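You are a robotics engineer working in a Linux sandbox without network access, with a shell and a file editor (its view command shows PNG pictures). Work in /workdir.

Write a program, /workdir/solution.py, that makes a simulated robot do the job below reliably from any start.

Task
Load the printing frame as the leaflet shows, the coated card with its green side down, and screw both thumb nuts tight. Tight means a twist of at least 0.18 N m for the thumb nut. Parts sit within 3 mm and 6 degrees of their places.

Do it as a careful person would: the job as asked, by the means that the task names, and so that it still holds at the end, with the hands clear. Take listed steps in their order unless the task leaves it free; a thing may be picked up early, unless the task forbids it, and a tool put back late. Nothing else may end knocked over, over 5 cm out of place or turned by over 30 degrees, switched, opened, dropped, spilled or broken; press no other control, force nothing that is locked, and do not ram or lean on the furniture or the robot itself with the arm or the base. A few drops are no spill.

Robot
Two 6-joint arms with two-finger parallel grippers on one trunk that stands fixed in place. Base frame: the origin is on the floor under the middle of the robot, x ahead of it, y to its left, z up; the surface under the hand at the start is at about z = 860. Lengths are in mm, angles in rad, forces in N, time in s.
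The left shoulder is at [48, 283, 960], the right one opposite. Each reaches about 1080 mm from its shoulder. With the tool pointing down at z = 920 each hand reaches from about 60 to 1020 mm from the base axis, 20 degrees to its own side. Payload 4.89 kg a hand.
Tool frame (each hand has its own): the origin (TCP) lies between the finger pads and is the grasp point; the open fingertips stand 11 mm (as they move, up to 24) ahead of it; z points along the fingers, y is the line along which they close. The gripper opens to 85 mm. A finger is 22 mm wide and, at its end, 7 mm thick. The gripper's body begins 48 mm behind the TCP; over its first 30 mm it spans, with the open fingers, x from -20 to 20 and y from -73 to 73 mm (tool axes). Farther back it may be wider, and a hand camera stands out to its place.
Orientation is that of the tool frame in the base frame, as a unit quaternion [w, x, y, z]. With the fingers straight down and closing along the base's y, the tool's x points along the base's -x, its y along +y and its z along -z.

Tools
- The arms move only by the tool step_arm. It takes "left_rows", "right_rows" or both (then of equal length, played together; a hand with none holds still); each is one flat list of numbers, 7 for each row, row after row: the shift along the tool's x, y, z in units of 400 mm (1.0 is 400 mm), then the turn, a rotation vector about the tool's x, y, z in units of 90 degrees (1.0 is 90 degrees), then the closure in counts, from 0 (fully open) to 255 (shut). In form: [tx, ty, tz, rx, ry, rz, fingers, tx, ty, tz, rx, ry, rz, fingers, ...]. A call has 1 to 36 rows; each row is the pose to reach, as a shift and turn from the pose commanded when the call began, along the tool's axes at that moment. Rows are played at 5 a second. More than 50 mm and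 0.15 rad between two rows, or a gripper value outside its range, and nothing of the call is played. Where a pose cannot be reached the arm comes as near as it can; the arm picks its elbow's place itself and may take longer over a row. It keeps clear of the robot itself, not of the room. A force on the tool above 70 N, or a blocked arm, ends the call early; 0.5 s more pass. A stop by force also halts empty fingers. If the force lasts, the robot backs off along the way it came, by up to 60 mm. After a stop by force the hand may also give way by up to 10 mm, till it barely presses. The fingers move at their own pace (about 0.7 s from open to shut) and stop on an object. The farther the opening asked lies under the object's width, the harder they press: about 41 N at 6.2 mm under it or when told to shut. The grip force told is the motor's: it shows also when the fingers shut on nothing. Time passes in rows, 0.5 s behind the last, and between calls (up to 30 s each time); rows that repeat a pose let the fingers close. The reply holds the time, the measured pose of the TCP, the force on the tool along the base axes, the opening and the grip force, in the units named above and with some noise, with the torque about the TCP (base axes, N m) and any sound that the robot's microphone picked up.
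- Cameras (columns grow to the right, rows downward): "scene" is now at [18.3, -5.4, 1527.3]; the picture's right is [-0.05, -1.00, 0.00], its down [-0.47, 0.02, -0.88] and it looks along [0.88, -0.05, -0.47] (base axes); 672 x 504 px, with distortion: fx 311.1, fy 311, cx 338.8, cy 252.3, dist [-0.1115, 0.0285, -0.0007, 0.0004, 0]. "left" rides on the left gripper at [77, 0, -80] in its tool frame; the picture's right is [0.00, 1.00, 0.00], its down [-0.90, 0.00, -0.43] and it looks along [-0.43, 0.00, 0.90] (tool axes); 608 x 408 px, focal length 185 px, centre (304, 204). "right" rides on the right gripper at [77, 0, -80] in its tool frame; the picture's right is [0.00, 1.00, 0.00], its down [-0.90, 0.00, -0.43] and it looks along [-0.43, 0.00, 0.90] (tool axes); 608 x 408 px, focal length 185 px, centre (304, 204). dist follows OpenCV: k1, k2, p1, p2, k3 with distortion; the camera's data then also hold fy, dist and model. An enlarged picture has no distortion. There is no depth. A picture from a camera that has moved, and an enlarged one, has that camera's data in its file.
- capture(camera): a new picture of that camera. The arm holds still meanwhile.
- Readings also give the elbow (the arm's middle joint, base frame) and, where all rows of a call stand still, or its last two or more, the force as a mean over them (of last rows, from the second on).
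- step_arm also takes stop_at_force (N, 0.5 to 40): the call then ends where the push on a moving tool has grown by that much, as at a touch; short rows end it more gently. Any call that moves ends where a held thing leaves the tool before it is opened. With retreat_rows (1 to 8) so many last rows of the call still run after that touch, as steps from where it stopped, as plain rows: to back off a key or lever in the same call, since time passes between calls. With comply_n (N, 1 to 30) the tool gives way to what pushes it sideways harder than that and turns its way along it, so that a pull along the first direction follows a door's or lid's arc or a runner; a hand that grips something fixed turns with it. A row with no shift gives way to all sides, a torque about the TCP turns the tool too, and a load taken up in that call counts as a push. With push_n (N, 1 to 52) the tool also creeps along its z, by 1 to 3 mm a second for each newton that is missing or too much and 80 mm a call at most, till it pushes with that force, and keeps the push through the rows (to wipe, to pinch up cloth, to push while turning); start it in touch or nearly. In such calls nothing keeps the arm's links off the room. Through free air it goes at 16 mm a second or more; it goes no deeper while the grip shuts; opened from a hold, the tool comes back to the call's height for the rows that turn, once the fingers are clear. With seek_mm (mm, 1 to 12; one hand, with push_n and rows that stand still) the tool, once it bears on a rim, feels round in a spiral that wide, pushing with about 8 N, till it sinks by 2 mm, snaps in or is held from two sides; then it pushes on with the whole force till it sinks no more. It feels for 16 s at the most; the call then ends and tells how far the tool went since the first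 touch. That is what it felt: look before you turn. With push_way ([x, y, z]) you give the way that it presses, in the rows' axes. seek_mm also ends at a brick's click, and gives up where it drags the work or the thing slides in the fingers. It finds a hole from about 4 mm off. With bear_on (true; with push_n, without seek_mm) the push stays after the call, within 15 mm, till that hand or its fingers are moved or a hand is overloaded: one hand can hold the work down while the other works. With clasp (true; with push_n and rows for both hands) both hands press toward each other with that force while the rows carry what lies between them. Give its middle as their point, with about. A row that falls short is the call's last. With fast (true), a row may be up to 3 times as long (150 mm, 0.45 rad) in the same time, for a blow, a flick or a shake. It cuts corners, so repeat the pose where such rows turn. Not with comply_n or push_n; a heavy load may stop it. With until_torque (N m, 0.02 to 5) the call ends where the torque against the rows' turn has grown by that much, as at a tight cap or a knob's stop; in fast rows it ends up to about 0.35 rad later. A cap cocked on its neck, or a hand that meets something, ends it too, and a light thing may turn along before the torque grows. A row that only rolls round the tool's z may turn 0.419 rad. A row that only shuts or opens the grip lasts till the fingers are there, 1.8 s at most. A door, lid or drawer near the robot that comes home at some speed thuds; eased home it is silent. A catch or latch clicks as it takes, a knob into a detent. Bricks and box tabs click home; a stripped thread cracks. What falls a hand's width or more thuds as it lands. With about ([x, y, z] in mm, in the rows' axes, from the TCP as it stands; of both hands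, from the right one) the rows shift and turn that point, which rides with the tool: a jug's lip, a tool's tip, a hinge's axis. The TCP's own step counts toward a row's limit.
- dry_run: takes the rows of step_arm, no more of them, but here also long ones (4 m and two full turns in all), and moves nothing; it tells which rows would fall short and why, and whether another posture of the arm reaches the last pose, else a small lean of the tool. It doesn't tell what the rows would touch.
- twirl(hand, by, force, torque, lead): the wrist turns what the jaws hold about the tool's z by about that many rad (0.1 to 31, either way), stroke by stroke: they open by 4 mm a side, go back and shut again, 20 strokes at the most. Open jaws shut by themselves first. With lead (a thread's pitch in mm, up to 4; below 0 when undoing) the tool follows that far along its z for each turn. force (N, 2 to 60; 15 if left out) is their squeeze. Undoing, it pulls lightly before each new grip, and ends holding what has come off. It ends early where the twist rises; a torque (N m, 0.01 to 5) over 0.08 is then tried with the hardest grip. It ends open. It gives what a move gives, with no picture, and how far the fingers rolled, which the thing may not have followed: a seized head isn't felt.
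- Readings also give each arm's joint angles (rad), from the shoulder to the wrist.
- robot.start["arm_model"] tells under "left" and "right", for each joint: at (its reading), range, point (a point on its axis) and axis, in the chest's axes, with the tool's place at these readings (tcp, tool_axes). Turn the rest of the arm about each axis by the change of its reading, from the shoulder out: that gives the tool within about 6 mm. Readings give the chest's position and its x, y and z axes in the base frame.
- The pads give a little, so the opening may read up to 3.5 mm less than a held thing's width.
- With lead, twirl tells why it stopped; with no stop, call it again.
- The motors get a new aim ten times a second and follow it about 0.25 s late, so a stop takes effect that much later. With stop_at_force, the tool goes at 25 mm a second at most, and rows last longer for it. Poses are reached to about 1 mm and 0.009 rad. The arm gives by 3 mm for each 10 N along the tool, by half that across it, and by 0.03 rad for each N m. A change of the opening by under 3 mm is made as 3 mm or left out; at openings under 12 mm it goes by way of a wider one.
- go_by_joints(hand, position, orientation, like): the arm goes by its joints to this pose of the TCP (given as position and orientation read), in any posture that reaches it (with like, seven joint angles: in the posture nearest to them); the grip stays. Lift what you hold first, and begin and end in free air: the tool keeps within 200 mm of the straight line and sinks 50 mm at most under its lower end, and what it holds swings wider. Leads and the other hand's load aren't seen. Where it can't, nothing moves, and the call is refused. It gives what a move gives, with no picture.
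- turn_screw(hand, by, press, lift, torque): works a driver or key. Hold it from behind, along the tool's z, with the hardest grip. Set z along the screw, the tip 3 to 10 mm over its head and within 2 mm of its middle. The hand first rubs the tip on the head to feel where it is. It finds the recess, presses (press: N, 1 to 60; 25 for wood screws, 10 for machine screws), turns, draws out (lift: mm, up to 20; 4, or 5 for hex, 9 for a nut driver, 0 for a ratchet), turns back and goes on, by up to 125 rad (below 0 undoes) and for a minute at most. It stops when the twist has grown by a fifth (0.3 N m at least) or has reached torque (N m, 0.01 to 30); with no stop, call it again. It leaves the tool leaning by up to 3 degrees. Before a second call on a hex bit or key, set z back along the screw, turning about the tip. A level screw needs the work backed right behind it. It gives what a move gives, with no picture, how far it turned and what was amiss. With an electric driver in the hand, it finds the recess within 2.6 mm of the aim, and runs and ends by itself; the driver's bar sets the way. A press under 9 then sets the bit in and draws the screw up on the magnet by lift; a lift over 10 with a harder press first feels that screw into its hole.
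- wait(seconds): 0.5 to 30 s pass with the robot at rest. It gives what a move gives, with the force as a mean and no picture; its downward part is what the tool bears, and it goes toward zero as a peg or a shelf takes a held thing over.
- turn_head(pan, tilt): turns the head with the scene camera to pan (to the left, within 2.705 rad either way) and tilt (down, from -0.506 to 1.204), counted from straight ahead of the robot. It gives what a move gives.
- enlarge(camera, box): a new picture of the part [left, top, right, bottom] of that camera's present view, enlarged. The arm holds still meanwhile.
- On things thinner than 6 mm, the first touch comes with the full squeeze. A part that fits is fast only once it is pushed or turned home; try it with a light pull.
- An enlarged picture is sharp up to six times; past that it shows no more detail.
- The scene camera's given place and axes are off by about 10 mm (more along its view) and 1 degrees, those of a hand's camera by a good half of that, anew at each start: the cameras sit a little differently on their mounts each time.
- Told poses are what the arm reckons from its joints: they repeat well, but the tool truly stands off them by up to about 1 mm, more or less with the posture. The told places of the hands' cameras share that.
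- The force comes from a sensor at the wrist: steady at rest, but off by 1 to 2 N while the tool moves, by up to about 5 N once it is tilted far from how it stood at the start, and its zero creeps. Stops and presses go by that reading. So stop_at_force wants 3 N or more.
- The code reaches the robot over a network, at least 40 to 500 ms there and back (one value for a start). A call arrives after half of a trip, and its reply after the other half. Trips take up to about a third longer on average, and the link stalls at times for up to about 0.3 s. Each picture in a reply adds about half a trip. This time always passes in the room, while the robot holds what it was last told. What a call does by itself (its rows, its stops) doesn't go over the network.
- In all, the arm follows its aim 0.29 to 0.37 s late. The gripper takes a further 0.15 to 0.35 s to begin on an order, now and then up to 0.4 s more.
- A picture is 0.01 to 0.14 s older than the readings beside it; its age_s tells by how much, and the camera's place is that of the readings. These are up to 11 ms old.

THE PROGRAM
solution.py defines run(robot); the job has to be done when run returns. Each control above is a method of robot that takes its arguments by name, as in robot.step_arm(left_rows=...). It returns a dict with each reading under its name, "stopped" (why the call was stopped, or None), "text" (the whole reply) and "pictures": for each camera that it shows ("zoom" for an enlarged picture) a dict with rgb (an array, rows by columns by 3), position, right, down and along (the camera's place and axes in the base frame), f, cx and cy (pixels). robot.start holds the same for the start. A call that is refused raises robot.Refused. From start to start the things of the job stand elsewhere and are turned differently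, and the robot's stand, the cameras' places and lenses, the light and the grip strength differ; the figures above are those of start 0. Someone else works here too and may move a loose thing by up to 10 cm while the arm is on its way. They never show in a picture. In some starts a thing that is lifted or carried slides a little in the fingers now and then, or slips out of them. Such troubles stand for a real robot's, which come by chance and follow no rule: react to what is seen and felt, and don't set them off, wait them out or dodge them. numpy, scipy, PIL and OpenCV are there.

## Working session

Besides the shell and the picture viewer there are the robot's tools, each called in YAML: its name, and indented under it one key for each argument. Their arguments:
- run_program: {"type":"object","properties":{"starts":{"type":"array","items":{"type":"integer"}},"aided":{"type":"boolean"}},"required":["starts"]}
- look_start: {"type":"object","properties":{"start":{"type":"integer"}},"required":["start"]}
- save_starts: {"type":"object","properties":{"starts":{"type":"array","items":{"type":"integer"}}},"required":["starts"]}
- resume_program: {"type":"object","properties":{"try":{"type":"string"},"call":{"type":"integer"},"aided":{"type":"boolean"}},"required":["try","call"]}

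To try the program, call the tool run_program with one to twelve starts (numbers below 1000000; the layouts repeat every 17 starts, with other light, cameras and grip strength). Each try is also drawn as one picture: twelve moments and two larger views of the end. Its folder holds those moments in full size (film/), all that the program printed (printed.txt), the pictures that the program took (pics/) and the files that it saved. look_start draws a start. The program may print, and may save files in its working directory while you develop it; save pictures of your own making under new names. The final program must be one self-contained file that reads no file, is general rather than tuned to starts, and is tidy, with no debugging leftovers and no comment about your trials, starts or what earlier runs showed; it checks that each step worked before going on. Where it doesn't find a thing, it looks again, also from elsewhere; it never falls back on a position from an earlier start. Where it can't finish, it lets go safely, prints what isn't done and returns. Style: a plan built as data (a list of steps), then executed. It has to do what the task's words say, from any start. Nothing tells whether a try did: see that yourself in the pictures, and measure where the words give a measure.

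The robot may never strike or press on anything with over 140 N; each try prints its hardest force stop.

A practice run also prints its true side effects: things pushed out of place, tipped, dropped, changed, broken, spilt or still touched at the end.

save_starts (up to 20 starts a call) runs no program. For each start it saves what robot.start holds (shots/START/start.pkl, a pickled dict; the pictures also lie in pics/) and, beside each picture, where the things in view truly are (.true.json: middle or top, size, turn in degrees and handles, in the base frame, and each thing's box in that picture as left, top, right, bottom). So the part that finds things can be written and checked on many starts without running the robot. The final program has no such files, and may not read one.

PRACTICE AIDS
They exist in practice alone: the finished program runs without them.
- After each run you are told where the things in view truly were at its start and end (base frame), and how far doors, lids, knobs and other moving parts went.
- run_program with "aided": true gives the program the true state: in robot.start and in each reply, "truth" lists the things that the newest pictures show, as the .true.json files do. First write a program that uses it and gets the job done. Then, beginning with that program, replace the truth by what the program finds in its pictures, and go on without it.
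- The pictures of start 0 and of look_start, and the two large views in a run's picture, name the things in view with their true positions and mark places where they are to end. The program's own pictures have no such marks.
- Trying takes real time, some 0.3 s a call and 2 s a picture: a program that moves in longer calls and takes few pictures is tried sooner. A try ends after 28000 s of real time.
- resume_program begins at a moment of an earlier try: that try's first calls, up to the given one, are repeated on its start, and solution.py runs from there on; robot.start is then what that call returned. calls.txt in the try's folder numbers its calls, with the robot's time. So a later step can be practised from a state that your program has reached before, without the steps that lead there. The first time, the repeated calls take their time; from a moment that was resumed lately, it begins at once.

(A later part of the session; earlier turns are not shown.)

```bash
cd /workdir/dev; cat p1_base.py p2_arm.py p3_kit.py
```

```text
"""Load the printing frame and screw its two thumb nuts tight.

Lengths are in mm and angles in degrees unless a name says otherwise.  A pose is a 4 x 4 matrix.
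A flat part has x across it, y along it and z out of its upper face; a nut has z out of its head.
"""
from collections import namedtuple
from dataclasses import dataclass
from functools import cache, cached_property
from itertools import cycle, product

import cv2
import numpy as np
from scipy import ndimage
from scipy.optimize import least_squares
from scipy.spatial.transform import Rotation
from scipy.special import expit

X, Y, Z = np.eye(3)


class Trouble(Exception):
    """A step did not work out."""


# ---------------------------------------------------------------- geometry

def unit(v):
    return np.asarray(v, float) / np.linalg.norm(v, axis=-1, keepdims=True)


def pose(position=(0, 0, 0), axes=np.eye(3)):
    result = np.eye(4)
    result[:3, :3], result[:3, 3] = axes, position
    return result


def shift(x=0.0, y=0.0, z=0.0):
    return pose((x, y, z))


def spin(rotation_vector):
    return pose(axes=cv2.Rodrigues(np.array(rotation_vector, float))[0])


def turn(axis, degrees):
    return spin(np.asarray(axis) * np.radians(degrees))


def inverse(a):
    return pose(-a[:3, :3].T @ a[:3, 3], a[:3, :3].T)


def apply(a, points):
    return np.asarray(points, float) @ a[:3, :3].T + a[:3, 3]


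def rotation_vector(a):
    return Rotation.from_matrix(a[:3, :3]).as_rotvec()


def nudged(a, change):
    """The pose a, shifted by change[:3] and turned by change[3:] (rad) in its own axes."""
    return a @ pose(change[:3]) @ spin(change[3:])


def gap(a, b):
    """Distance and angle between two poses."""
    between = inverse(a) @ b
    return np.linalg.norm(between[:3, 3]), np.degrees(np.linalg.norm(rotation_vector(between)))


def angle(u, v):
    return np.degrees(np.arccos(np.clip(unit(u) @ unit(v), -1, 1)))


def yaw_of(a):
    return np.degrees(np.arctan2(-a[0, 1], a[1, 1]))


def levelled(a):
    return pose(a[:3, 3]) @ turn(Z, yaw_of(a))


def upright(position, axis):
    """The pose at a position whose z is swung the shortest way onto an axis."""
    side = np.cross(Z, axis)
    swing = turn(unit(side) if np.linalg.norm(side) > 1e-9 else X, angle(Z, axis))
    return pose(position) @ swing


def pointing_down(yaw, lean=0.0):
    """Tool axes.  A positive lean swings the fingers toward the camera's side, raising the camera."""
    return turn(Z, yaw) @ turn(Y, 180 + lean)


OVER, HALF_TURN = turn(Y, 180), turn(Z, 180)


# ---------------------------------------------------------------- arms

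UPPER_ARM, FOREARM, WRIST_LINK, HAND_LENGTH, ARM_OFFSET = 425.0, 392.2, 99.7, 242.1, 133.3
FULL_OPENING, PAD_HALF = 85.3, 11.0
SQUEEZE, FIRM_SQUEEZE, GRIP_ROOM = 3.5, 7.0, 10.0
ARM_GIVE = 0.15  # mm for each newton across the tool


def fingertip_lead(opening):
    """How far the fingertips stand ahead of the tool's origin."""
    return np.sqrt(57.5 ** 2 - (opening / 2 - 5.5) ** 2) - 33.0


def closing_advance(width):
    """How far the fingertips move ahead while they close on a thing."""
    return fingertip_lead(width) - fingertip_lead(width + GRIP_ROOM)


def swing_and_roll(tool):
    """Split tool axes into a swing away from straight down and a yaw about the vertical."""
    swing = upright((0, 0, 0), -tool[:3, 2])
    return rotation_vector(swing), yaw_of(inverse(swing) @ tool)


def poses_between(start, end, extra_roll, step, step_angle):
    (swing0, roll0), (swing1, roll1) = swing_and_roll(start), swing_and_roll(end)
    roll = (roll1 - roll0 + 180) % 360 - 180 + extra_roll
    sweep = np.degrees(np.linalg.norm(swing1 - swing0))
    travel = end[:3, 3] - start[:3, 3]
    sweep = np.hypot(sweep, roll) + 0.4 * min(sweep, abs(roll))
    count = int(np.ceil(max(np.linalg.norm(travel) / step, sweep / step_angle, 1)))
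    return [pose(start[:3, 3] + travel * t) @ spin(swing0 + (swing1 - swing0) * t)
            @ pointing_down(roll0 + roll * t) for t in np.arange(1, count + 1) / count]


class Arm:
    """One arm with its gripper: reach, paths and readings."""

    def __init__(self, robot, name, readings):
        self.robot, self.name, self.readings = robot, name, readings
        self.side = 1 if name == "left" else -1
        self.shoulder = np.add(robot.start["arm_model"][name]["point"][0], readings["chest position"])
        self.opening = FULL_OPENING

    @property
    def tool(self):
        w, x, y, z = self.readings[f"{self.name}_orientation"]
        return pose(self.readings[f"{self.name}_position"], Rotation.from_quat([x, y, z, w]).as_matrix())

    @property
    def width(self):
        return self.readings[f"{self.name}_width"]

    @property
    def force(self):
        return np.array(self.readings[f"{self.name}_wrist_force"])

    def holds(self, width):
        return abs(self.width - width) < 1.9 and self.readings[f"{self.name}_grasp_force"] > 3

    def heading(self, point):
        """The direction from the shoulder to a point."""
        dx, dy = (np.asarray(point) - self.shoulder)[:2]
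        return np.degrees(np.arctan2(dy, dx))

    def posture(self, tool):
        """Reach to spare (mm), the wrist's bend and its roll at a tool pose."""
        wrist = tool[:3, 3] - HAND_LENGTH * tool[:3, 2] - self.shoulder
        radius = max(np.hypot(wrist[0], wrist[1]), ARM_OFFSET)
        pan = np.arctan2(wrist[1], wrist[0]) + self.side * np.arcsin(ARM_OFFSET / radius)
        inward = self.side * np.array([np.sin(pan), -np.cos(pan), 0.0])
        link = self.side * unit(np.cross(inward, tool[:3, 2]))
        stretch = np.linalg.norm(wrist - WRIST_LINK * link - ARM_OFFSET * inward)
        roll = np.degrees(np.arctan2(link @ tool[:3, 1], -link @ tool[:3, 0]))
        return min(UPPER_ARM + FOREARM - stretch, stretch - 200), angle(inward, tool[:3, 2]), roll

    def reaches(self, *tools, spare=10.0):
        return all(reach > spare and 20 < bend < 155 and abs(roll) < 163
                   for reach, bend, roll in map(self.posture, tools))

    def within_reach(self, tool):
        """The tool pose, drawn back toward the shoulder as far as the arm needs."""
        back = -unit((tool[:3, 3] - self.shoulder) * (1, 1, 0))
        poses = (pose(retreat * back) @ tool for retreat in range(0, 500, 5))
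        return next((p for p in poses if self.reaches(p, spare=5)), tool)

    def path(self, start, end, step, step_angle):
        """Poses along a straight line, rolling whichever way the wrist allows."""
        for extra_roll in (0, -360, 360):
            poses = poses_between(start, end, extra_roll, step, step_angle)
            reach, bend, roll = np.array([self.posture(p) for p in [start] + poses]).T
            if reach[1:].min() > 1 and bend.min() > 10 and np.abs(roll[1:]).max() < 171 \
                    and np.abs(np.diff(roll)).max() < 45:
                return poses
        raise Trouble(f"the {self.name} arm has no way to {end[:3, 3].round()}")

    def play(self, rows, **options):
        """Play (pose, opening) rows.  Returns why the arm stopped early, or None."""
        origin = self.tool
        while rows:
            numbers = []
            for tool, opening in rows[:36]:
                change = inverse(origin) @ tool
                swing = rotation_vector(change)
                if numbers and np.linalg.norm(swing) > 2.8:
                    break
                closure = np.clip(255 * (1 - opening / FULL_OPENING), 0, 255)
                numbers += [*(change[:3, 3] / 400), *(swing / (np.pi / 2)), closure]
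            origin, self.opening = rows[len(numbers) // 7 - 1]
            rows = rows[len(numbers) // 7:]
            reply = self.robot.step_arm(**{f"{self.name}_rows": [float(n) for n in numbers]}, **options)
            self.readings.update(reply)
            if reply["stopped"]:
                return reply["stopped"]
        return None

    def move(self, *targets, step=40.0, step_angle=8.0, opening=None, **options):
        """Go through the targets in straight lines.  Returns why the arm stopped early, or None."""
        poses = [self.tool]
        for target in targets:
            poses += self.path(poses[-1], target, step, step_angle)
        opening = self.opening if opening is None else opening
        return self.play([(p, opening) for p in poses[1:] + poses[-1:]], **options)

    def go(self, *targets, within=3.0, **options):
        """Move through free air and make sure of arriving."""
        stopped = self.move(*targets, **options)
        for _ in range(3):
            distance, degrees = gap(self.tool, targets[-1])
            if stopped or distance > 12 or (distance < within and degrees < 1.0):
                break
            stopped = self.move(targets[-1])
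        if stopped or gap(self.tool, targets[-1])[0] > 3 + within:
            raise Trouble(f"the {self.name} hand did not arrive: {stopped}")

    def feel(self, target, force=4.0, step=2.0):
        """Creep toward a target.  Returns whether something was touched on the way."""
        return self.move(target, step=step, step_angle=2.0, stop_at_force=force) is not None

    def fingers(self, opening):
        self.play([(self.tool, opening)])


# ---------------------------------------------------------------- shapes

def box(xs, ys, zs):
    """A box as (pose of its middle, half sizes)."""
    return pose(np.mean([xs, ys, zs], axis=1)), np.ptp([xs, ys, zs], axis=1) / 2


def carried(by, boxes):
    return [(by @ middle, half) for middle, half in boxes]


def corners(boxes):
    return np.vstack([apply(middle, np.array(list(product((-1, 1), repeat=3))) * half) for middle, half in boxes])


def crossings(origins, directions, boxes, margin=0.0):
    """Where rays enter and leave each box (boxes x rays); they miss it where enter > leave."""
    middles, halves = np.array([m for m, _ in boxes]), np.array([h for _, h in boxes])[:, None] + margin
    start = (np.atleast_2d(origins) - middles[:, None, :3, 3]) @ middles[:, :3, :3]
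    along = np.atleast_2d(directions) @ middles[:, :3, :3] + 1e-9
    low, high = (-halves - start) / along, (halves - start) / along
    return np.minimum(low, high).max(axis=2), np.maximum(low, high).min(axis=2)


def height_under(points, boxes, margin=0.0):
    """The top of whatever stands at the points' places on the bench."""
    enter, leave = crossings(np.asarray(points) * (1, 1, 0), Z, boxes, np.array([margin, margin, 0]))
    return np.where(enter < leave, leave, 0).max(axis=0)


def hand_boxes(opening):
    """The pads, knuckles, links and palm of a gripper, in its tool frame."""
    lead, half = fingertip_lead(opening), opening / 2
    boxes = [box((-20, 20), (-73, 73), (-78, -48))]
    for side in (-1, 1):
        boxes += [box((-PAD_HALF, PAD_HALF), (side * half, side * (half + 7)), (lead - 38, lead)),
                  box((-8, 8), (side * (half + 5), side * (half + 15)), (lead - 48, lead - 14)),
                  box((-17, 17), (side * (half - 6), side * (half + 28)), (-50, lead - 37))]
    return boxes


WRIST_BOXES = [box((-42, 42), (-45, 45), (-190, -78)), box((40, 95), (-25, 25), (-110, -70)),
               box((-60, 60), (-60, 60), (-300, -190))]


@cache
def hand_points(width):
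    """Points on the edges of a hand that holds this width, and of the same hand just before it closes."""
    opened = carried(shift(z=closing_advance(width)), hand_boxes(width + GRIP_ROOM))
    edges = np.array([np.roll(point, k) for point in product(np.linspace(-1, 1, 21), (-1, 1), (-1, 1))
                      for k in range(3)])
    return np.vstack([apply(middle, edges * half) for middle, half in hand_boxes(width) + opened + WRIST_BOXES])


def outline_edges(outline, z, up=1, spacing=1.5):
    """Points on a closed, level edge: rows of position, direction and the two faces' normals."""
    rows = []
    for a, b in zip(outline, np.roll(outline, -1, axis=0)):
        along = unit(np.append(np.subtract(b, a), 0))
        count = max(int(np.linalg.norm(np.subtract(b, a)) / spacing), 1)
        rows += [(np.append(a + np.subtract(b, a) * t, z), along, up * Z, np.cross(along, Z))
                 for t in (np.arange(count) + 0.5) / count]
    return np.array(rows)


def rectangle(half_x, half_y):
    return np.array([(half_x, -half_y), (half_x, half_y), (-half_x, half_y), (-half_x, -half_y)])


def circle(radius, y=0.0, count=16):
    turns = np.arange(count) * 2 * np.pi / count
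    return np.column_stack([np.cos(turns), np.sin(turns)]) * radius / np.cos(np.pi / count) + (0, y)


# ---------------------------------------------------------------- the kit

STUD_PLACES, STUD_RADIUS, STUD_HEIGHT = (-56.0, 56.0), 3.0, 21.0
PITCH, FREE_THREAD = 1.0, 6.0  # a nut set on its stud is this far over the bar
FRAME_HEIGHT, BOARD_THICKNESS, RAIL_HEIGHT = 18.0, 8.0, 10.0
FRAME_HALF, POCKET_HALF, NOTCH_HALF, NOTCH_DEPTH = (46.0, 70.0), (29.2, 43.2), 13.5, 12.0
BOARD = box((-165, 75), (-320, 300), (-FRAME_HEIGHT - BOARD_THICKNESS, -FRAME_HEIGHT))
BENCH = box((-600, 400), (-900, 900), (-60, -FRAME_HEIGHT - BOARD_THICKNESS))

BITE = 4.5

# tool: the tool's pose on the part; spare: how much higher the fingers may stay and still hold it.
Grip = namedtuple("Grip", "cost tool spare")


@dataclass(eq=False)
class Part:
    """A thing of the kit.  Its seat is the height of its middle over the frame's top."""
    name: str
    size: tuple
    colours: tuple
    seat: float = 0.0
    wrong_side: str = None
    holes: tuple = ()
    glossy: bool = False
    squeeze: float = SQUEEZE
    rail: tuple = ((-17.5, 17.5), (19, 25))
    pose: np.ndarray = None
    home: np.ndarray = None
    solid_depth = 30.0

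    @property
    def body(self):
        return [(np.eye(4), np.array(self.size) / 2)]

    @property
    def face_height(self):
        return self.size[2] / 2

    @property
    def faces(self):
        return [(self.colours, np.eye(4))] + ([((self.wrong_side,), OVER)] if self.wrong_side else [])

    def underside(self, room=(0, 0)):
        """A grid of points on the part's lower face, widened by some room across and along it."""
        halves = np.add(self.size[:2], np.multiply(room, 2)) / 2
        return np.array(list(product(*(np.linspace(-half, half, int(half / 3) + 2) for half in halves),
                                     [-self.size[2] / 2])))

    @property
    def rails(self):
        """The two rails that the part lies on at first, about a point on the board."""
        return [box(self.rail[0], np.multiply(self.rail[1], end), (0, RAIL_HEIGHT)) for end in (-1, 1)]

    @property
    def entry(self):
        """How far over its seat the part meets the pocket or the studs that guide it."""
        return (STUD_HEIGHT if self.holes else 0) - self.seat + self.face_height

    @cached_property
    def grips(self):
        """Grips across the part's width, from either face."""
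        grips = []
        offsets = {sign * offset for sign in (-1, 1) for offset in (0, 1, 2, 3, 4, 6, 12, 20, 30)}
        for (_, side), yaw, lean, offset in product(self.faces, (-90, 90), range(-24, 31, 6), offsets):
            bite = BITE + 0.1 * abs(lean)
            tips = shift(0, offset, self.face_height - bite + PAD_HALF * np.sin(np.radians(abs(lean))))
            tool = side @ tips @ pointing_down(yaw, lean) @ shift(z=-fingertip_lead(self.size[0]))
            spare = bite - 0.4 * self.size[2] - 0.5 - 0.04 * abs(lean)
            grips.append(Grip(0.1 * max(lean, -2 * lean) + 0.1 * abs(offset), tool, spare))
        return sorted(grips, key=lambda grip: grip.cost)

    @cached_property
    def edges(self):
        outlines = [rectangle(self.size[0] / 2, self.size[1] / 2)] + [circle(4.0, y)[::-1] for y in self.holes]
        return np.vstack([outline_edges(outlines[0], -self.face_height, -1)]
                         + [outline_edges(outline, self.face_height) for outline in outlines])


class Frame(Part):
    """The printing frame; its origin is the middle of its top."""
    face_height, solid_depth = 0.0, 16.0

    @property
    def body(self):
        (outer_x, outer_y), (inner_x, inner_y) = FRAME_HALF, POCKET_HALF
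        boxes = [box((-outer_x, outer_x), (-outer_y, outer_y), (-FRAME_HEIGHT, -NOTCH_DEPTH - 2))]
        for side, y in zip((-1, 1), STUD_PLACES):
            boxes += [box((-outer_x, outer_x), (side * inner_y, side * outer_y), (-FRAME_HEIGHT, 0)),
                      box((side * inner_x, side * outer_x), (-inner_y, inner_y), (-FRAME_HEIGHT, -NOTCH_DEPTH)),
                      box((-STUD_RADIUS, STUD_RADIUS), (y - STUD_RADIUS, y + STUD_RADIUS), (0, STUD_HEIGHT))]
            boxes += [box((side * inner_x, side * outer_x), (end * NOTCH_HALF, end * inner_y), (-FRAME_HEIGHT, 0))
                      for end in (-1, 1)]
        return boxes

    @cached_property
    def edges(self):
        (outer_x, outer_y), (inner_x, inner_y) = FRAME_HALF, POCKET_HALF
        right = [(inner_x, inner_y), (inner_x, NOTCH_HALF), (outer_x, NOTCH_HALF), (outer_x, outer_y)]
        half = np.vstack([right, np.multiply(right, (-1, 1))[::-1]])
        return np.vstack([outline_edges(half, 0), outline_edges(-half, 0)]
                         + [outline_edges(circle(2.0, y), STUD_HEIGHT) for y in STUD_PLACES])


class Nut(Part):
    """A thumb nut; its origin is the middle of its head."""
    face_height = 0.0
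    HEAD_HALF, HUB_END = 4.75, -10.25
    RINGS = np.array([(12.2, HEAD_HALF), (12.75, 3.7), (12.75, -3.7), (12.2, -HEAD_HALF), (7.0, HUB_END)])

    @property
    def body(self):
        return [box((-12, 12), (-12, 12), (-self.HEAD_HALF, self.HEAD_HALF)), box((-6, 6), (-6, 6), (self.HUB_END, 0))]

    @property
    def entry(self):
        return STUD_HEIGHT - self.seat - self.HUB_END

    @cached_property
    def grips(self):
        """Grips across the head, from all round."""
        grips = []
        for yaw, lean, offset in product(range(0, 360, 15), range(-180, 180, 10), (0, -4, 4)):
            tool = pointing_down(yaw, lean) @ shift(offset, 0, 5.5 - fingertip_lead(self.size[0]))
            grips.append(Grip(0.05 * abs(lean - 20) + 0.3 * abs(offset), tool, 3.0))
        return sorted(grips, key=lambda grip: grip.cost)

    def extent(self, axis, directions):
        """How far the nut reaches from its origin in each direction."""
        along = np.asarray(directions) @ axis
        across = np.sqrt(np.maximum(1 - along ** 2, 1e-4))
        return np.max(np.multiply.outer(across, self.RINGS[:, 0]) + np.multiply.outer(along, self.RINGS[:, 1]), axis=-1)
```

```bash
cd /workdir/dev; cat p4_vision.py p5_plan.py
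```

```text
# ---------------------------------------------------------------- vision

# Colours as logarithms of red / green, green / blue and brightness against the bench: mean and spread.
COLOURS = {
    "wood": ((0.005, 0.025, 0.10), (0.03, 0.05, 0.40)),
    "teal": ((-0.37, -0.16, 0.23), (0.05, 0.05, 0.35)),
    "black": ((-0.14, -0.26, -1.10), (0.06, 0.08, 0.40)),
    "white": ((-0.17, -0.21, 0.40), (0.04, 0.05, 0.40)),
    "green": ((-0.27, 0.64, 0.37), (0.06, 0.15, 0.40)),
    "cream": ((-0.14, -0.17, 0.50), (0.035, 0.045, 0.35)),
    "red": ((0.86, -0.16, -0.80), (0.20, 0.10, 0.40)),
    "orange": ((0.16, 0.21, 0.10), (0.04, 0.07, 0.35)),
    "steel": ((-0.13, -0.19, 0.12), (0.04, 0.06, 0.50)),
    "mahogany": ((0.09, -0.10, -0.55), (0.08, 0.07, 0.40)),
}


def tones(rgb):
    red, green, blue = np.moveaxis(np.log(rgb + 4.0), -1, 0)
    return np.stack([red - green, green - blue, green], axis=-1)


def camera_pose(picture):
    return pose(picture["position"], np.transpose([picture["right"], picture["down"], picture["along"]]))


class View:
    """A picture, where it was taken from, and the boxes that hide a part of it."""

    def __init__(self, picture, camera, bench_tone=0.0, screens=()):
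        self.rgb = cv2.GaussianBlur(picture["rgb"].astype(np.float32), (0, 0), 1.0)
        self.focal, self.centre = picture["f"], np.array([picture["cx"], picture["cy"]]) - 0.5
        self.camera, self.bench_tone, self.screens = camera, bench_tone, list(screens)

    @property
    def eye(self):
        return self.camera[:3, 3]

    def project(self, points):
        local = apply(inverse(self.camera), points)
        return local[..., :2] / np.maximum(local[..., 2:], 1e-3) * self.focal + self.centre

    def rays(self, pixels):
        """Directions in the camera's own axes."""
        return np.concatenate([(pixels - self.centre) / self.focal, np.ones_like(pixels[..., :1])], axis=-1)

    def sample(self, pixels):
        return cv2.remap(self.rgb, pixels.astype(np.float32), None, cv2.INTER_LINEAR, borderMode=cv2.BORDER_REPLICATE)

    def blocked(self, points, boxes, margin):
        """Which points have one of the boxes in front of them."""
        if not len(boxes):
            return np.zeros(len(points), bool)
        enter, leave = crossings(self.eye, points - self.eye, boxes, margin)
        return ((enter < leave) & (enter < 1) & (leave > 0)).any(axis=0)

    def shows(self, points, others=()):
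        """Which points lie in the picture with nothing in front of them."""
        pixels = self.project(points)
        inside = ((pixels > 3) & (pixels < np.array(self.rgb.shape[1::-1]) - 4)).all(axis=1)
        return inside & ~self.blocked(points, self.screens, 0.5) & ~self.blocked(points, others, -0.3)

    def likeness(self, rgb, colours):
        """From 0 to 1, how much more like one of these colours than like bare wood each pixel is."""
        tone = tones(rgb) - self.bench_tone
        if "brass" in colours:
            glare = (rgb[..., 1] > 235) & (rgb[..., 2] < 0.85 * rgb[..., 1])
            return np.maximum(expit((tone[..., 1] - tone[..., 0] - 0.23) * 30) * (tone[..., 0] > -0.16), glare)

        def distance(colour):
            return np.sum(((tone - COLOURS[colour][0]) / COLOURS[colour][1]) ** 2, axis=-1)
        return expit((np.minimum(distance("wood"), 14) - np.min([distance(c) for c in colours], axis=0)) / 2)

    def plan_view(self, plane, half_x, half_y, cell):
        """The picture laid flat on a plane: its grid of points, their colours and which are seen."""
        xs, ys = (np.arange(-(half // cell), half // cell + 1) * cell for half in (half_x, half_y))
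        grid = apply(plane, np.stack([*np.meshgrid(xs, ys, indexing="ij"), np.zeros((len(xs), len(ys)))], axis=-1))
        return grid, self.sample(self.project(grid)), self.shows(grid.reshape(-1, 3)).reshape(grid.shape[:2])


def spot(view, part, colours, around, reach, swing=90):
    """Places near a pose where the part's colours fill its outline and end there: (score, pose), best first."""
    cell = 1.0 if max(reach) < 40 else 2.0
    radius = np.hypot(*part.size[:2]) / 2 + 6
    grid, rgb, seen = view.plan_view(around @ shift(z=part.face_height), reach[0] + radius, reach[1] + radius, cell)
    like = ((view.likeness(rgb, colours) - 0.5) * seen).astype(np.float32)
    border = int(radius // cell)
    x, y = np.meshgrid(*[np.arange(-border, border + 1) * cell] * 2, indexing="ij")
    yaws = np.arange(-swing, swing + 1, 5 if swing > 20 else 2.5)
    scores = []
    for cos, sin in zip(np.cos(np.radians(yaws)), np.sin(np.radians(yaws))):
        beyond = np.maximum(abs(x * cos + y * sin) - part.size[0] / 2, abs(y * cos - x * sin) - part.size[1] / 2)
        inside, fringe = (beyond < 0) & (beyond > -part.solid_depth), (beyond > 0) & (beyond < 6)
        kernel = (inside / inside.sum() - 0.7 * fringe / fringe.sum()).astype(np.float32)
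        scores.append(cv2.filter2D(like, -1, kernel)[border:-border, border:-border] + 0.15)
    best, which = np.max(scores, axis=0), np.argmax(scores, axis=0)
    peaks = np.argwhere((best == ndimage.maximum_filter(best, int(30 / cell))) & (best > 0.4))
    found = [(best[i, j], pose(grid[i + border, j + border], around[:3, :3]) @ turn(Z, yaws[which[i, j]])
              @ shift(z=-part.face_height)) for i, j in peaks]
    return sorted(found, key=lambda item: -item[0])


def edge_marks(view, part, at, reach, others=()):
    """Look for the part's edges within a reach of where they should be.

    Returns the model points that found an edge, the normals (camera axes) of the planes through the
    camera and those edges, and the support: the share of the visible points that found one close by,
    where the edges along and across the part count alike.
    """
    points, along, top, flank = part.edges.transpose(1, 0, 2)
    to_eye = apply(inverse(at), view.eye) - points
    facing = np.maximum(np.sum(top * to_eye, axis=1), np.sum(flank * to_eye, axis=1)) > 0
    wanted = facing & view.shows(apply(at, points), others)
    points, along, scale = points[wanted], along[wanted], view.focal / np.linalg.norm(to_eye[wanted], axis=1)
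    if len(points) < 20:
        return points[:0], points[:0], 0.0
    pixels = view.project(apply(at, points))
    tangent = unit(view.project(apply(at, points + along)) - pixels)
    normal = tangent[:, ::-1] * (1, -1)
    width = max(reach * scale.mean(), 1.0)
    offsets = np.arange(-np.ceil(2 * width) - 2, np.ceil(2 * width) + 2.1, 0.5)
    lines = pixels[:, None] + offsets[:, None] * normal[:, None]
    profile = np.mean([view.sample(lines + slide * tangent[:, None]) for slide in (-2, -1, 0, 1, 2)], axis=0)
    steps = profile[:, 2:] - profile[:, :-2]
    if part.glossy:
        redness, blueness, _ = view.bench_tone + COLOURS["white"][0]
        sheen = unit(np.exp([redness, 0, -blueness]))
        steps = 2.5 * (steps - 0.85 * (steps @ sheen)[..., None] * sheen)
    slope = np.linalg.norm(steps, axis=2)
    before, here, after = slope[:, :-2], slope[:, 1:-1], slope[:, 2:]
    contrast = here / (profile[:, 2:-2].mean(axis=2) + 30)
    merit = ((here >= before) & (here > after) & (contrast > 0.015)) * contrast / (contrast + 0.08)
    choice = np.argmax(merit * np.exp(-(offsets[2:-2] / width) ** 2 / 2), axis=1)
    before, here, after, merit, contrast = (values[np.arange(len(points)), choice]
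                                            for values in (before, here, after, merit, contrast))
    offset = offsets[2:-2][choice] + 0.25 * (before - after) / np.minimum(before - 2 * here + after, -1e-6)
    hit = merit > 0
    edge = (pixels + offset[:, None] * normal)[hit]
    planes = unit(np.cross(view.rays(edge), view.rays(edge + tangent[hit])))
    close = hit & (contrast > 0.03) & (abs(offset) < np.maximum(0.4 * scale, 1.0))
    lengthwise = abs(along[:, 1]) > 0.7
    return points[hit], planes, np.mean([close[group].mean() for group in (lengthwise, ~lengthwise) if group.any()])


def misfit(points, planes, at, camera):
    return np.sum(apply(inverse(camera) @ at, points) * planes, axis=1)


WIDE_REACHES = (6.0, 4.0, 3.0, 2.0, 1.2, 0.7, 0.4)


def fit_edges(views, part, guess, slack, others=(), reaches=WIDE_REACHES[2:]):
    """Settle a part's edges onto those in the views.  slack: how far (mm, rad) the guess may be out."""
    change = np.zeros(6)
    for reach in reaches:
        marks = [(*edge_marks(view, part, nudged(guess, change), reach, others)[:2], view) for view in views]

        def residuals(trial):
            at = nudged(guess, trial)
            return np.concatenate([softened(misfit(points, planes, at, view.camera), reach / 2) / 0.7
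                                   for points, planes, view in marks] + [trial / slack])
        change = least_squares(residuals, change, method="lm", x_scale=slack, max_nfev=60).x
    at = nudged(guess, change)
    return at, min(edge_marks(view, part, at, reaches[-1], others)[2] for view in views)


def softened(errors, scale):
    """Errors whose squares grow only slowly beyond a scale, so that stray marks count for little."""
    return np.sign(errors) * scale * np.sqrt(np.log1p((errors / scale) ** 2))


def locate(view, part, guess, reach, others=(), held=False):
    """The pose of a flat part within a reach of a guess, by its colour and then by its edges, and their support."""
    under = OVER if apply(inverse(guess), view.eye)[2] < 0 else np.eye(4)
    guess = guess @ under
    plane = guess if held else levelled(guess)
    found = [(score, at, side) for (colours, side), height in product(part.faces, (0, -0.6 * reach, 0.6 * reach))
             for score, at in spot(view, part, colours, plane @ shift(z=height), (reach, reach), 10 + reach / 2)]
    if not found and not held:
        raise Trouble(f"the {part.name} is not where it was")
    _, start, side = max(found, key=lambda item: item[0], default=(0, guess, under))
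    starts = [start, guess] if held or gap(start, guess)[0] < 10 else [start]
    slack = (3, 3, 3, 0.05, 0.004 if held or part.holes else 0.05, 0.05)
    fits = [fit_edges([view], part, at, slack, others) for at in starts]
    for tilt in ((0, 0, 0), (0.2, 0, 0), (-0.2, 0, 0), (0, 0.25, 0), (0, -0.25, 0))[:3 if held else 5]:
        if max(support for _, support in fits) < 0.85:
            slack = (10, 10, 20, 0.2, 0.004 if held else 0.2 * part.size[0] / part.size[1], 0.1)
            fits.append(fit_edges([view], part, start @ spin(tilt), slack, others, WIDE_REACHES))
    at, support = max(fits, key=lambda fit: fit[1] - min(0.01 * angle(fit[0][:3, 2], plane[:3, 2]), 0.05))
    return at @ (under if held else side), support


def mount_correction(views, sightings, part):
    """How the camera truly sits on its mount, from one still part that it saw from several sides."""
    marks = [edge_marks(view, part, at, 0.4)[:2] for view, at in zip(views, sightings)]

    def residuals(trial):
        correction, at = nudged(np.eye(4), trial[:6]), nudged(sightings[0], trial[6:])
        errors = [softened(misfit(*mark, at, view.camera @ correction), 1.0) for mark, view in zip(marks, views)]
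        return np.concatenate(errors + [trial[:6] / (5, 5, 10, 0.01, 0.01, 0.01), at[:2, 2] / 0.005])
    result = least_squares(residuals, np.zeros(12), x_scale="jac")
    return nudged(np.eye(4), result.x[:6]), nudged(sightings[0], result.x[6:]), np.sqrt(np.mean(result.fun[:-8] ** 2))


def nut_marks(view, point, others=(), brass_things=()):
    """The brass blob at a point: the eye, normals of the planes that graze it, and the ray to its hole if seen."""
    pixel, scale = view.project(point), view.focal / np.linalg.norm(point - view.eye)
    rows, columns = np.indices(view.rgb.shape[:2])
    distance = np.hypot(columns - pixel[0], rows - pixel[1]) / scale
    brush = cv2.getStructuringElement(cv2.MORPH_ELLIPSE, (int(scale) * 2 + 1,) * 2)
    brass = ((view.likeness(view.rgb, ("brass",)) > 0.5) & (distance < 45)).astype(np.uint8)
    labels, count = ndimage.label(cv2.morphologyEx(cv2.morphologyEx(brass, cv2.MORPH_CLOSE, brush),
                                                   cv2.MORPH_OPEN, brush))
    central = np.bincount(labels[distance < 14], minlength=count + 2)[1:]
    if central.max() < 100 * scale ** 2:
        raise Trouble("a nut is not where it was")
    blob = ndimage.binary_fill_holes(labels == 1 + central.argmax())
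    if blob.sum() > 1500 * scale ** 2:
        raise Trouble("a yellow patch is too large for a nut")
    pixels = np.argwhere(blob)[:, ::-1]
    outward = unit(circle(1.0, count=32))
    rim = pixels[np.argmax(pixels @ outward.T, axis=0)] + 0.3 * outward
    beside = unit(view.rays(rim + 2 * outward)) @ view.camera[:3, :3].T * view.focal / scale
    true_rim = view.shows(view.eye + 0.93 * beside, others) & ~view.blocked(view.eye + 2 * beside, brass_things, 1.5)
    if true_rim.sum() < 12:
        raise Trouble("a nut is too much hidden")
    planes = unit(np.cross(view.rays(rim + outward[:, ::-1] * (-1, 1)), view.rays(rim)))[true_rim] @ view.camera[:3, :3].T

    green = view.rgb[..., 1]
    surround = cv2.morphologyEx(green, cv2.MORPH_CLOSE, np.ones((int(7.5 * scale),) * 2, np.uint8))
    labels, count = ndimage.label(cv2.morphologyEx((green < 0.7 * surround).astype(np.uint8), cv2.MORPH_OPEN, brush))
    for label in np.setdiff1d(labels[blob], np.append(labels[~blob], 0)):
        dark = labels == label
        near = cv2.dilate(dark.astype(np.uint8), brush)
        border = cv2.dilate(near, brush) > near
        pixels = np.argwhere(dark)[:, ::-1]
        narrow, wide = 4 * np.sqrt(np.linalg.eigvalsh(np.cov(pixels.T))) / scale
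        if 5.2 < wide < 7.8 and narrow > 2 and np.percentile(green[border], 10) > 1.3 * np.median(green[dark]):
            return view.eye, planes, unit(view.camera[:3, :3] @ view.rays(pixels.mean(axis=0)))
    return view.eye, planes, None


def fit_nut(sightings, nut, guess, slack):
    """Settle a nut into its outlines.  Returns its pose and the remaining error (mm)."""
    def residuals(trial):
        at = nudged(guess, np.append(trial, 0))
        middle, axis, errors = at[:3, 3], at[:3, 2], []
        for eye, planes, hole in sightings:
            errors.append(planes @ (middle - eye) + nut.extent(axis, planes))
            if hole is not None:
                mouth = middle + axis * (nut.HEAD_HALF if hole @ axis < 0 else nut.HUB_END)
                errors += [np.cross(hole, mouth - eye)] * 6
        return np.append(softened(np.concatenate(errors), 0.5), trial / slack[:5])
    result = least_squares(residuals, np.zeros(5), method="lm", x_scale=(1, 1, 1, 0.1, 0.1), max_nfev=150)
    return nudged(guess, np.append(result.x, 0)), np.sqrt(np.mean(result.fun[:-5] ** 2))


def guess_nut(sightings, nut, near):
    """Try a nut in all attitudes.  Returns the best pose, its error and the error of the best other attitude."""
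    axes = [axis for axis in product((-1, 0, 1), repeat=3) if np.abs(axis).sum() in (1, 3)]
    fits = [fit_nut(sightings, nut, upright(near, axis), (30, 30, 30, 9, 9)) for axis in axes]
    best, error = min(fits, key=lambda fit: fit[1])
    return best, error, min((other for at, other in fits if angle(at[:3, 2], best[:3, 2]) > 15), default=np.inf)


# ---------------------------------------------------------------- planning

# drop: from how high the part may be let go; entry: how far over the pose it meets what guides it.
Goal = namedtuple("Goal", "cost kind pose drop entry")
# The room left round the fingers when a grip is chosen, and what will do once the part is in the hand.
PLANNED_MARGIN, LEAST_MARGIN = 1.2, -0.6


def kit():
    plate = (56, 84, 3)
    return [Part("glass pane", plate, ("teal",), -12.5),
            Part("negative", (56, 84, 2), ("black", "white"), -10.0, glossy=True),
            Part("coated card", plate, ("cream",), -7.5, wrong_side="green"),
            Part("felt pad", plate, ("red",), -4.5),
            Part("pressure back", (56, 84, 6), ("orange",), 0.0),
            Part("pressure bar", (20, 134, 4), ("steel",), 5.0, holes=STUD_PLACES, squeeze=FIRM_SQUEEZE,
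                 rail=((-14.5, 14.5), (26, 34))),
            Nut("first nut", (26, 26, 15), ("brass",), 23.25, squeeze=FIRM_SQUEEZE),
            Nut("second nut", (26, 26, 15), ("brass",), 23.25, squeeze=FIRM_SQUEEZE)]


class Bench:
    """What is known to stand where, and how a part can get from there to its seat."""

    def __init__(self):
        self.frame = Frame("frame", (92, 140, 18), ("mahogany",))
        self.parts = kit()
        self.nuts = [part for part in self.parts if isinstance(part, Nut)]

    def part(self, name):
        return next(part for part in self.parts if part.name == name)

    @property
    def studs(self):
        return [self.frame.pose @ shift(y=y) for y in STUD_PLACES]

    def move_frame(self, at):
        """Take a new measure of the frame; what lies on its board goes along."""
        for part in self.parts:
            if part.pose is not None and self.frame.pose is not None:
                part.pose = at @ inverse(self.frame.pose) @ part.pose
        self.frame.pose = at

    def note_rails(self, part):
        on_board = inverse(self.frame.pose) @ part.pose
        if abs(on_board[2, 3] - part.face_height + FRAME_HEIGHT - RAIL_HEIGHT) < 5 and abs(on_board[2, 2]) > 0.99:
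            part.home = levelled(on_board)
            part.home[2, 3] = -FRAME_HEIGHT

    def bodies(self, but):
        return [piece for part in self.parts + [self.frame] if part is not but and part.pose is not None
                for piece in carried(part.pose, part.body)]

    def obstacles(self, but):
        rails = [rail for part in self.parts if part.home is not None for rail in carried(part.home, part.rails)]
        return carried(self.frame.pose, [BENCH, BOARD] + rails) + self.bodies(but)

    def settled(self, part, at):
        """About where a part comes to lie that falls from a pose."""
        if self.frame.pose is None or part is self.frame:
            return at
        ground = height_under(apply(at, part.underside()), self.obstacles(part)).mean()
        return shift(z=ground + part.size[2] / 2 + 3 - at[2, 3]) @ levelled(at)

    def is_near_frame(self, at):
        return self.frame.pose is not None and np.linalg.norm((at - self.frame.pose)[:2, 3]) < 100

    def beyond_board(self, points):
        """How far points lie outside the board, not counting the clear bench toward the robot."""
        on_board = apply(inverse(self.frame.pose @ BOARD[0]), points)
        return np.maximum(on_board[..., 0] - BOARD[1][0], abs(on_board[..., 1]) - BOARD[1][1])

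    def brass_things(self, but):
        """The studs and the other nut, which a picture may merge with a nut."""
        studs = carried(self.frame.pose, [box((-3, 3), (y - 3, y + 3), (0, STUD_HEIGHT)) for y in STUD_PLACES])
        return studs + [piece for nut in self.nuts if nut is not but and nut.pose is not None
                        for piece in carried(nut.pose, nut.body)]

    def nearest_stud(self, nut):
        return min(self.studs, key=lambda stud: gap(stud, nut.pose)[0])

    def is_seated(self, part):
        if isinstance(part, Nut):
            error = inverse(self.nearest_stud(part) @ shift(z=part.seat)) @ part.pose
            return np.linalg.norm(error[:2, 3]) < 3 and error[2, 3] < 4.5 and angle(error[:3, 2], Z) < 16
        error = inverse(self.frame.pose @ shift(z=part.seat)) @ part.pose
        return (np.linalg.norm(error[:2, 3]) < 4 and error[2, 3] < 0.6 * part.entry + 1.4
                and abs((yaw_of(error) + 90) % 180 - 90) < 3 and angle(error[:3, 2], Z) < 0.42 * part.entry)

    def free_place(self, obstacles, room):
        """A bare place on the board in front of the frame, or None."""
        for y in sorted(range(-250, 251, 10), key=abs):
            place = self.frame.pose @ shift(-115, y, -FRAME_HEIGHT)
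            if height_under(place[:3, 3], obstacles, room)[0] < place[2, 3] + 1:
                return [place]
        return []

    def goals(self, part):
        """The part's seat, and after it the places where it can be left to be gripped anew."""
        frame, obstacles = self.frame.pose, self.obstacles(part)
        if isinstance(part, Nut):
            taken = [nut.pose[:3, 3] for nut in self.nuts if nut is not part and nut.pose is not None]
            places = [Goal(0, "seat", stud @ shift(z=part.seat), 5, part.entry) for stud in self.studs
                      if all(np.linalg.norm((stud[:3, 3] - other)[:2]) > 10 for other in taken)]
            for place in self.free_place(obstacles, 35):
                places += [Goal(20, "rest", place @ shift(z=-part.HUB_END), 3.5, 0),
                           Goal(40, "rest", place @ shift(z=part.size[0] / 2) @ turn(Y, -90), 3.5, 0)]
            return [goal._replace(pose=goal.pose @ turn(Z, yaw)) for goal in places for yaw in range(0, 360, 15)]

        ends = (np.eye(4), HALF_TURN)
        goals = [Goal(0, "seat", frame @ shift(z=part.seat) @ end, min(part.entry, 11), part.entry)
                 for end in ends[:len(part.faces)]]
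        if part.wrong_side:
            between = shift(frame[0, 3] - 250, 0, frame[2, 3] + 65)
            goals += [Goal(5, "other hand", between @ turn(X, tilt) @ end, 2, 0) for tilt in (-90, 90) for end in ends]
        rests = [(20, frame @ other.home @ shift(z=RAIL_HEIGHT)) for other in self.parts
                 if other.home is not None and other.rail == part.rail]
        rests += [(40, place) for place in self.free_place(obstacles, 48)]
        for (cost, rest), end, (_, side) in product(rests, ends, part.faces):
            at = rest @ shift(z=part.face_height) @ end @ side
            if height_under(apply(at, part.edges[::4, 0]), obstacles, 3.0).max() < rest[2, 3] + 1:
                goals.append(Goal(cost + 2 * (end is HALF_TURN), "rest", at, 6, 0))
        return goals

    def fit_hand(self, hand, tool, width, obstacles, margin):
        """How far the hand must stay over a pose, and how awkward that pose is; None if it is out of the question."""
        if tool[2, 2] > -0.3 or not hand.reaches(tool, shift(z=20) @ tool, spare=6 + 5 * margin):
            return None
        points = apply(tool, hand_points(width))
        heights = points[:, 2] - self.frame.pose[2, 3]
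        overhang = np.max(self.beyond_board(points[heights < 90]), initial=0)
        near = [(middle, half) for middle, half in obstacles
                if np.linalg.norm((middle - tool)[:2, 3]) < np.linalg.norm(half) + 160]
        low = points[heights < 35]
        rise, wary_rise = (np.max(height_under(low, near, room) - low[:, 2], initial=0) for room in (margin, margin + 1))
        roll = max(abs(hand.posture(tool)[2]) - 100, 0)
        return rise, 0.3 * wary_rise + 0.05 * overhang + 3 * (1 + tool[2, 2]) + 10 * abs(tool[2, 1]) + roll / 30

    def best_goal(self, hand, part, grip, goals, obstacles, margin, limit=np.inf):
        """The cheapest goal for a hand that has the part by this grip: (cost, goal or None)."""
        best = (limit, None)
        for goal in goals:
            tool = goal.pose @ grip
            if goal.cost >= best[0] or (goal.kind == "other hand" and not offers(hand, tool, goal.pose, part)):
                continue
            fit = self.fit_hand(hand, tool, part.size[0], obstacles, margin)
            if fit and fit[0] <= goal.drop - 1.5 * margin and goal.cost + fit[1] < best[0]:
                best = (goal.cost + fit[1], goal)
        return best

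    def best_grip(self, part, hands, allowed=lambda tool: True):
        """The hand and the grip that bring the part nearest to its seat; the first hand is preferred."""
        goals, obstacles = self.goals(part), self.obstacles(part)
        sunk = height_under(part.pose[:3, 3], obstacles, -3.0)[0] + part.face_height - part.pose[2, 3]
        at = shift(z=np.clip(sunk, 0, 3)) @ part.pose
        best = (np.inf, None, None)
        for grip, hand in product(part.grips, hands):
            cost, tool = grip.cost + 2 * hands.index(hand), at @ grip.tool
            if cost >= best[0] or not allowed(tool):
                continue
            fit = self.fit_hand(hand, tool, part.size[0], obstacles, PLANNED_MARGIN)
            if fit and fit[0] <= max(grip.spare - 15 * abs(tool[2, 1]), 0):
                cost += fit[1] + 2 * fit[0] / grip.spare
                held = inverse(at) @ shift(z=fit[0]) @ tool
                onward, goal = self.best_goal(hand, part, held, goals, obstacles, PLANNED_MARGIN, best[0] - cost)
                if goal:
                    best = (cost + onward, hand, grip)
        if best[1] is None:
            raise Trouble(f"there is no room to grip the {part.name}")
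        return best[1:]

    def way_to_flat(self, part):
        """The shortest drag, nowhere uphill, that leaves a part lying flat with room for the fingers."""
        obstacles = self.obstacles(part)
        at = part.pose @ (OVER if part.pose[2, 2] < 0 else np.eye(4))
        points, surroundings = apply(at, part.underside()), apply(levelled(at), part.underside((20, 6)))
        start = height_under(points, obstacles, 2.0)
        ways = []
        for direction in unit(circle(1.0)):
            heights = start
            for distance in range(5, 141, 5):
                way = np.append(direction * distance, 0)
                limits = np.minimum(np.maximum(points[:, 2] + 2.5, start), heights.max())
                heights = height_under(points + way, obstacles, 2.0)
                if (heights > limits + 0.5).any() or self.beyond_board(at[:3, 3] + way) > 0:
                    break
                if np.ptp(height_under(surroundings + way, obstacles, 2.0)) < 1:
                    ways.append(way)
                    break
        if not ways:
            raise Trouble(f"the {part.name} is hemmed in")
        return min(ways, key=np.linalg.norm)


def offers(hand, tool, at, part):
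    """Whether a hand holds an upright card by its upper end, with its right face to the other hand."""
    tips = apply(tool, (0, 0, fingertip_lead(part.size[0])))
    return tips[2] > at[2, 3] + 26 and at[1, 2] * hand.side < 0 and tool[1, 2] * hand.side < 0
```

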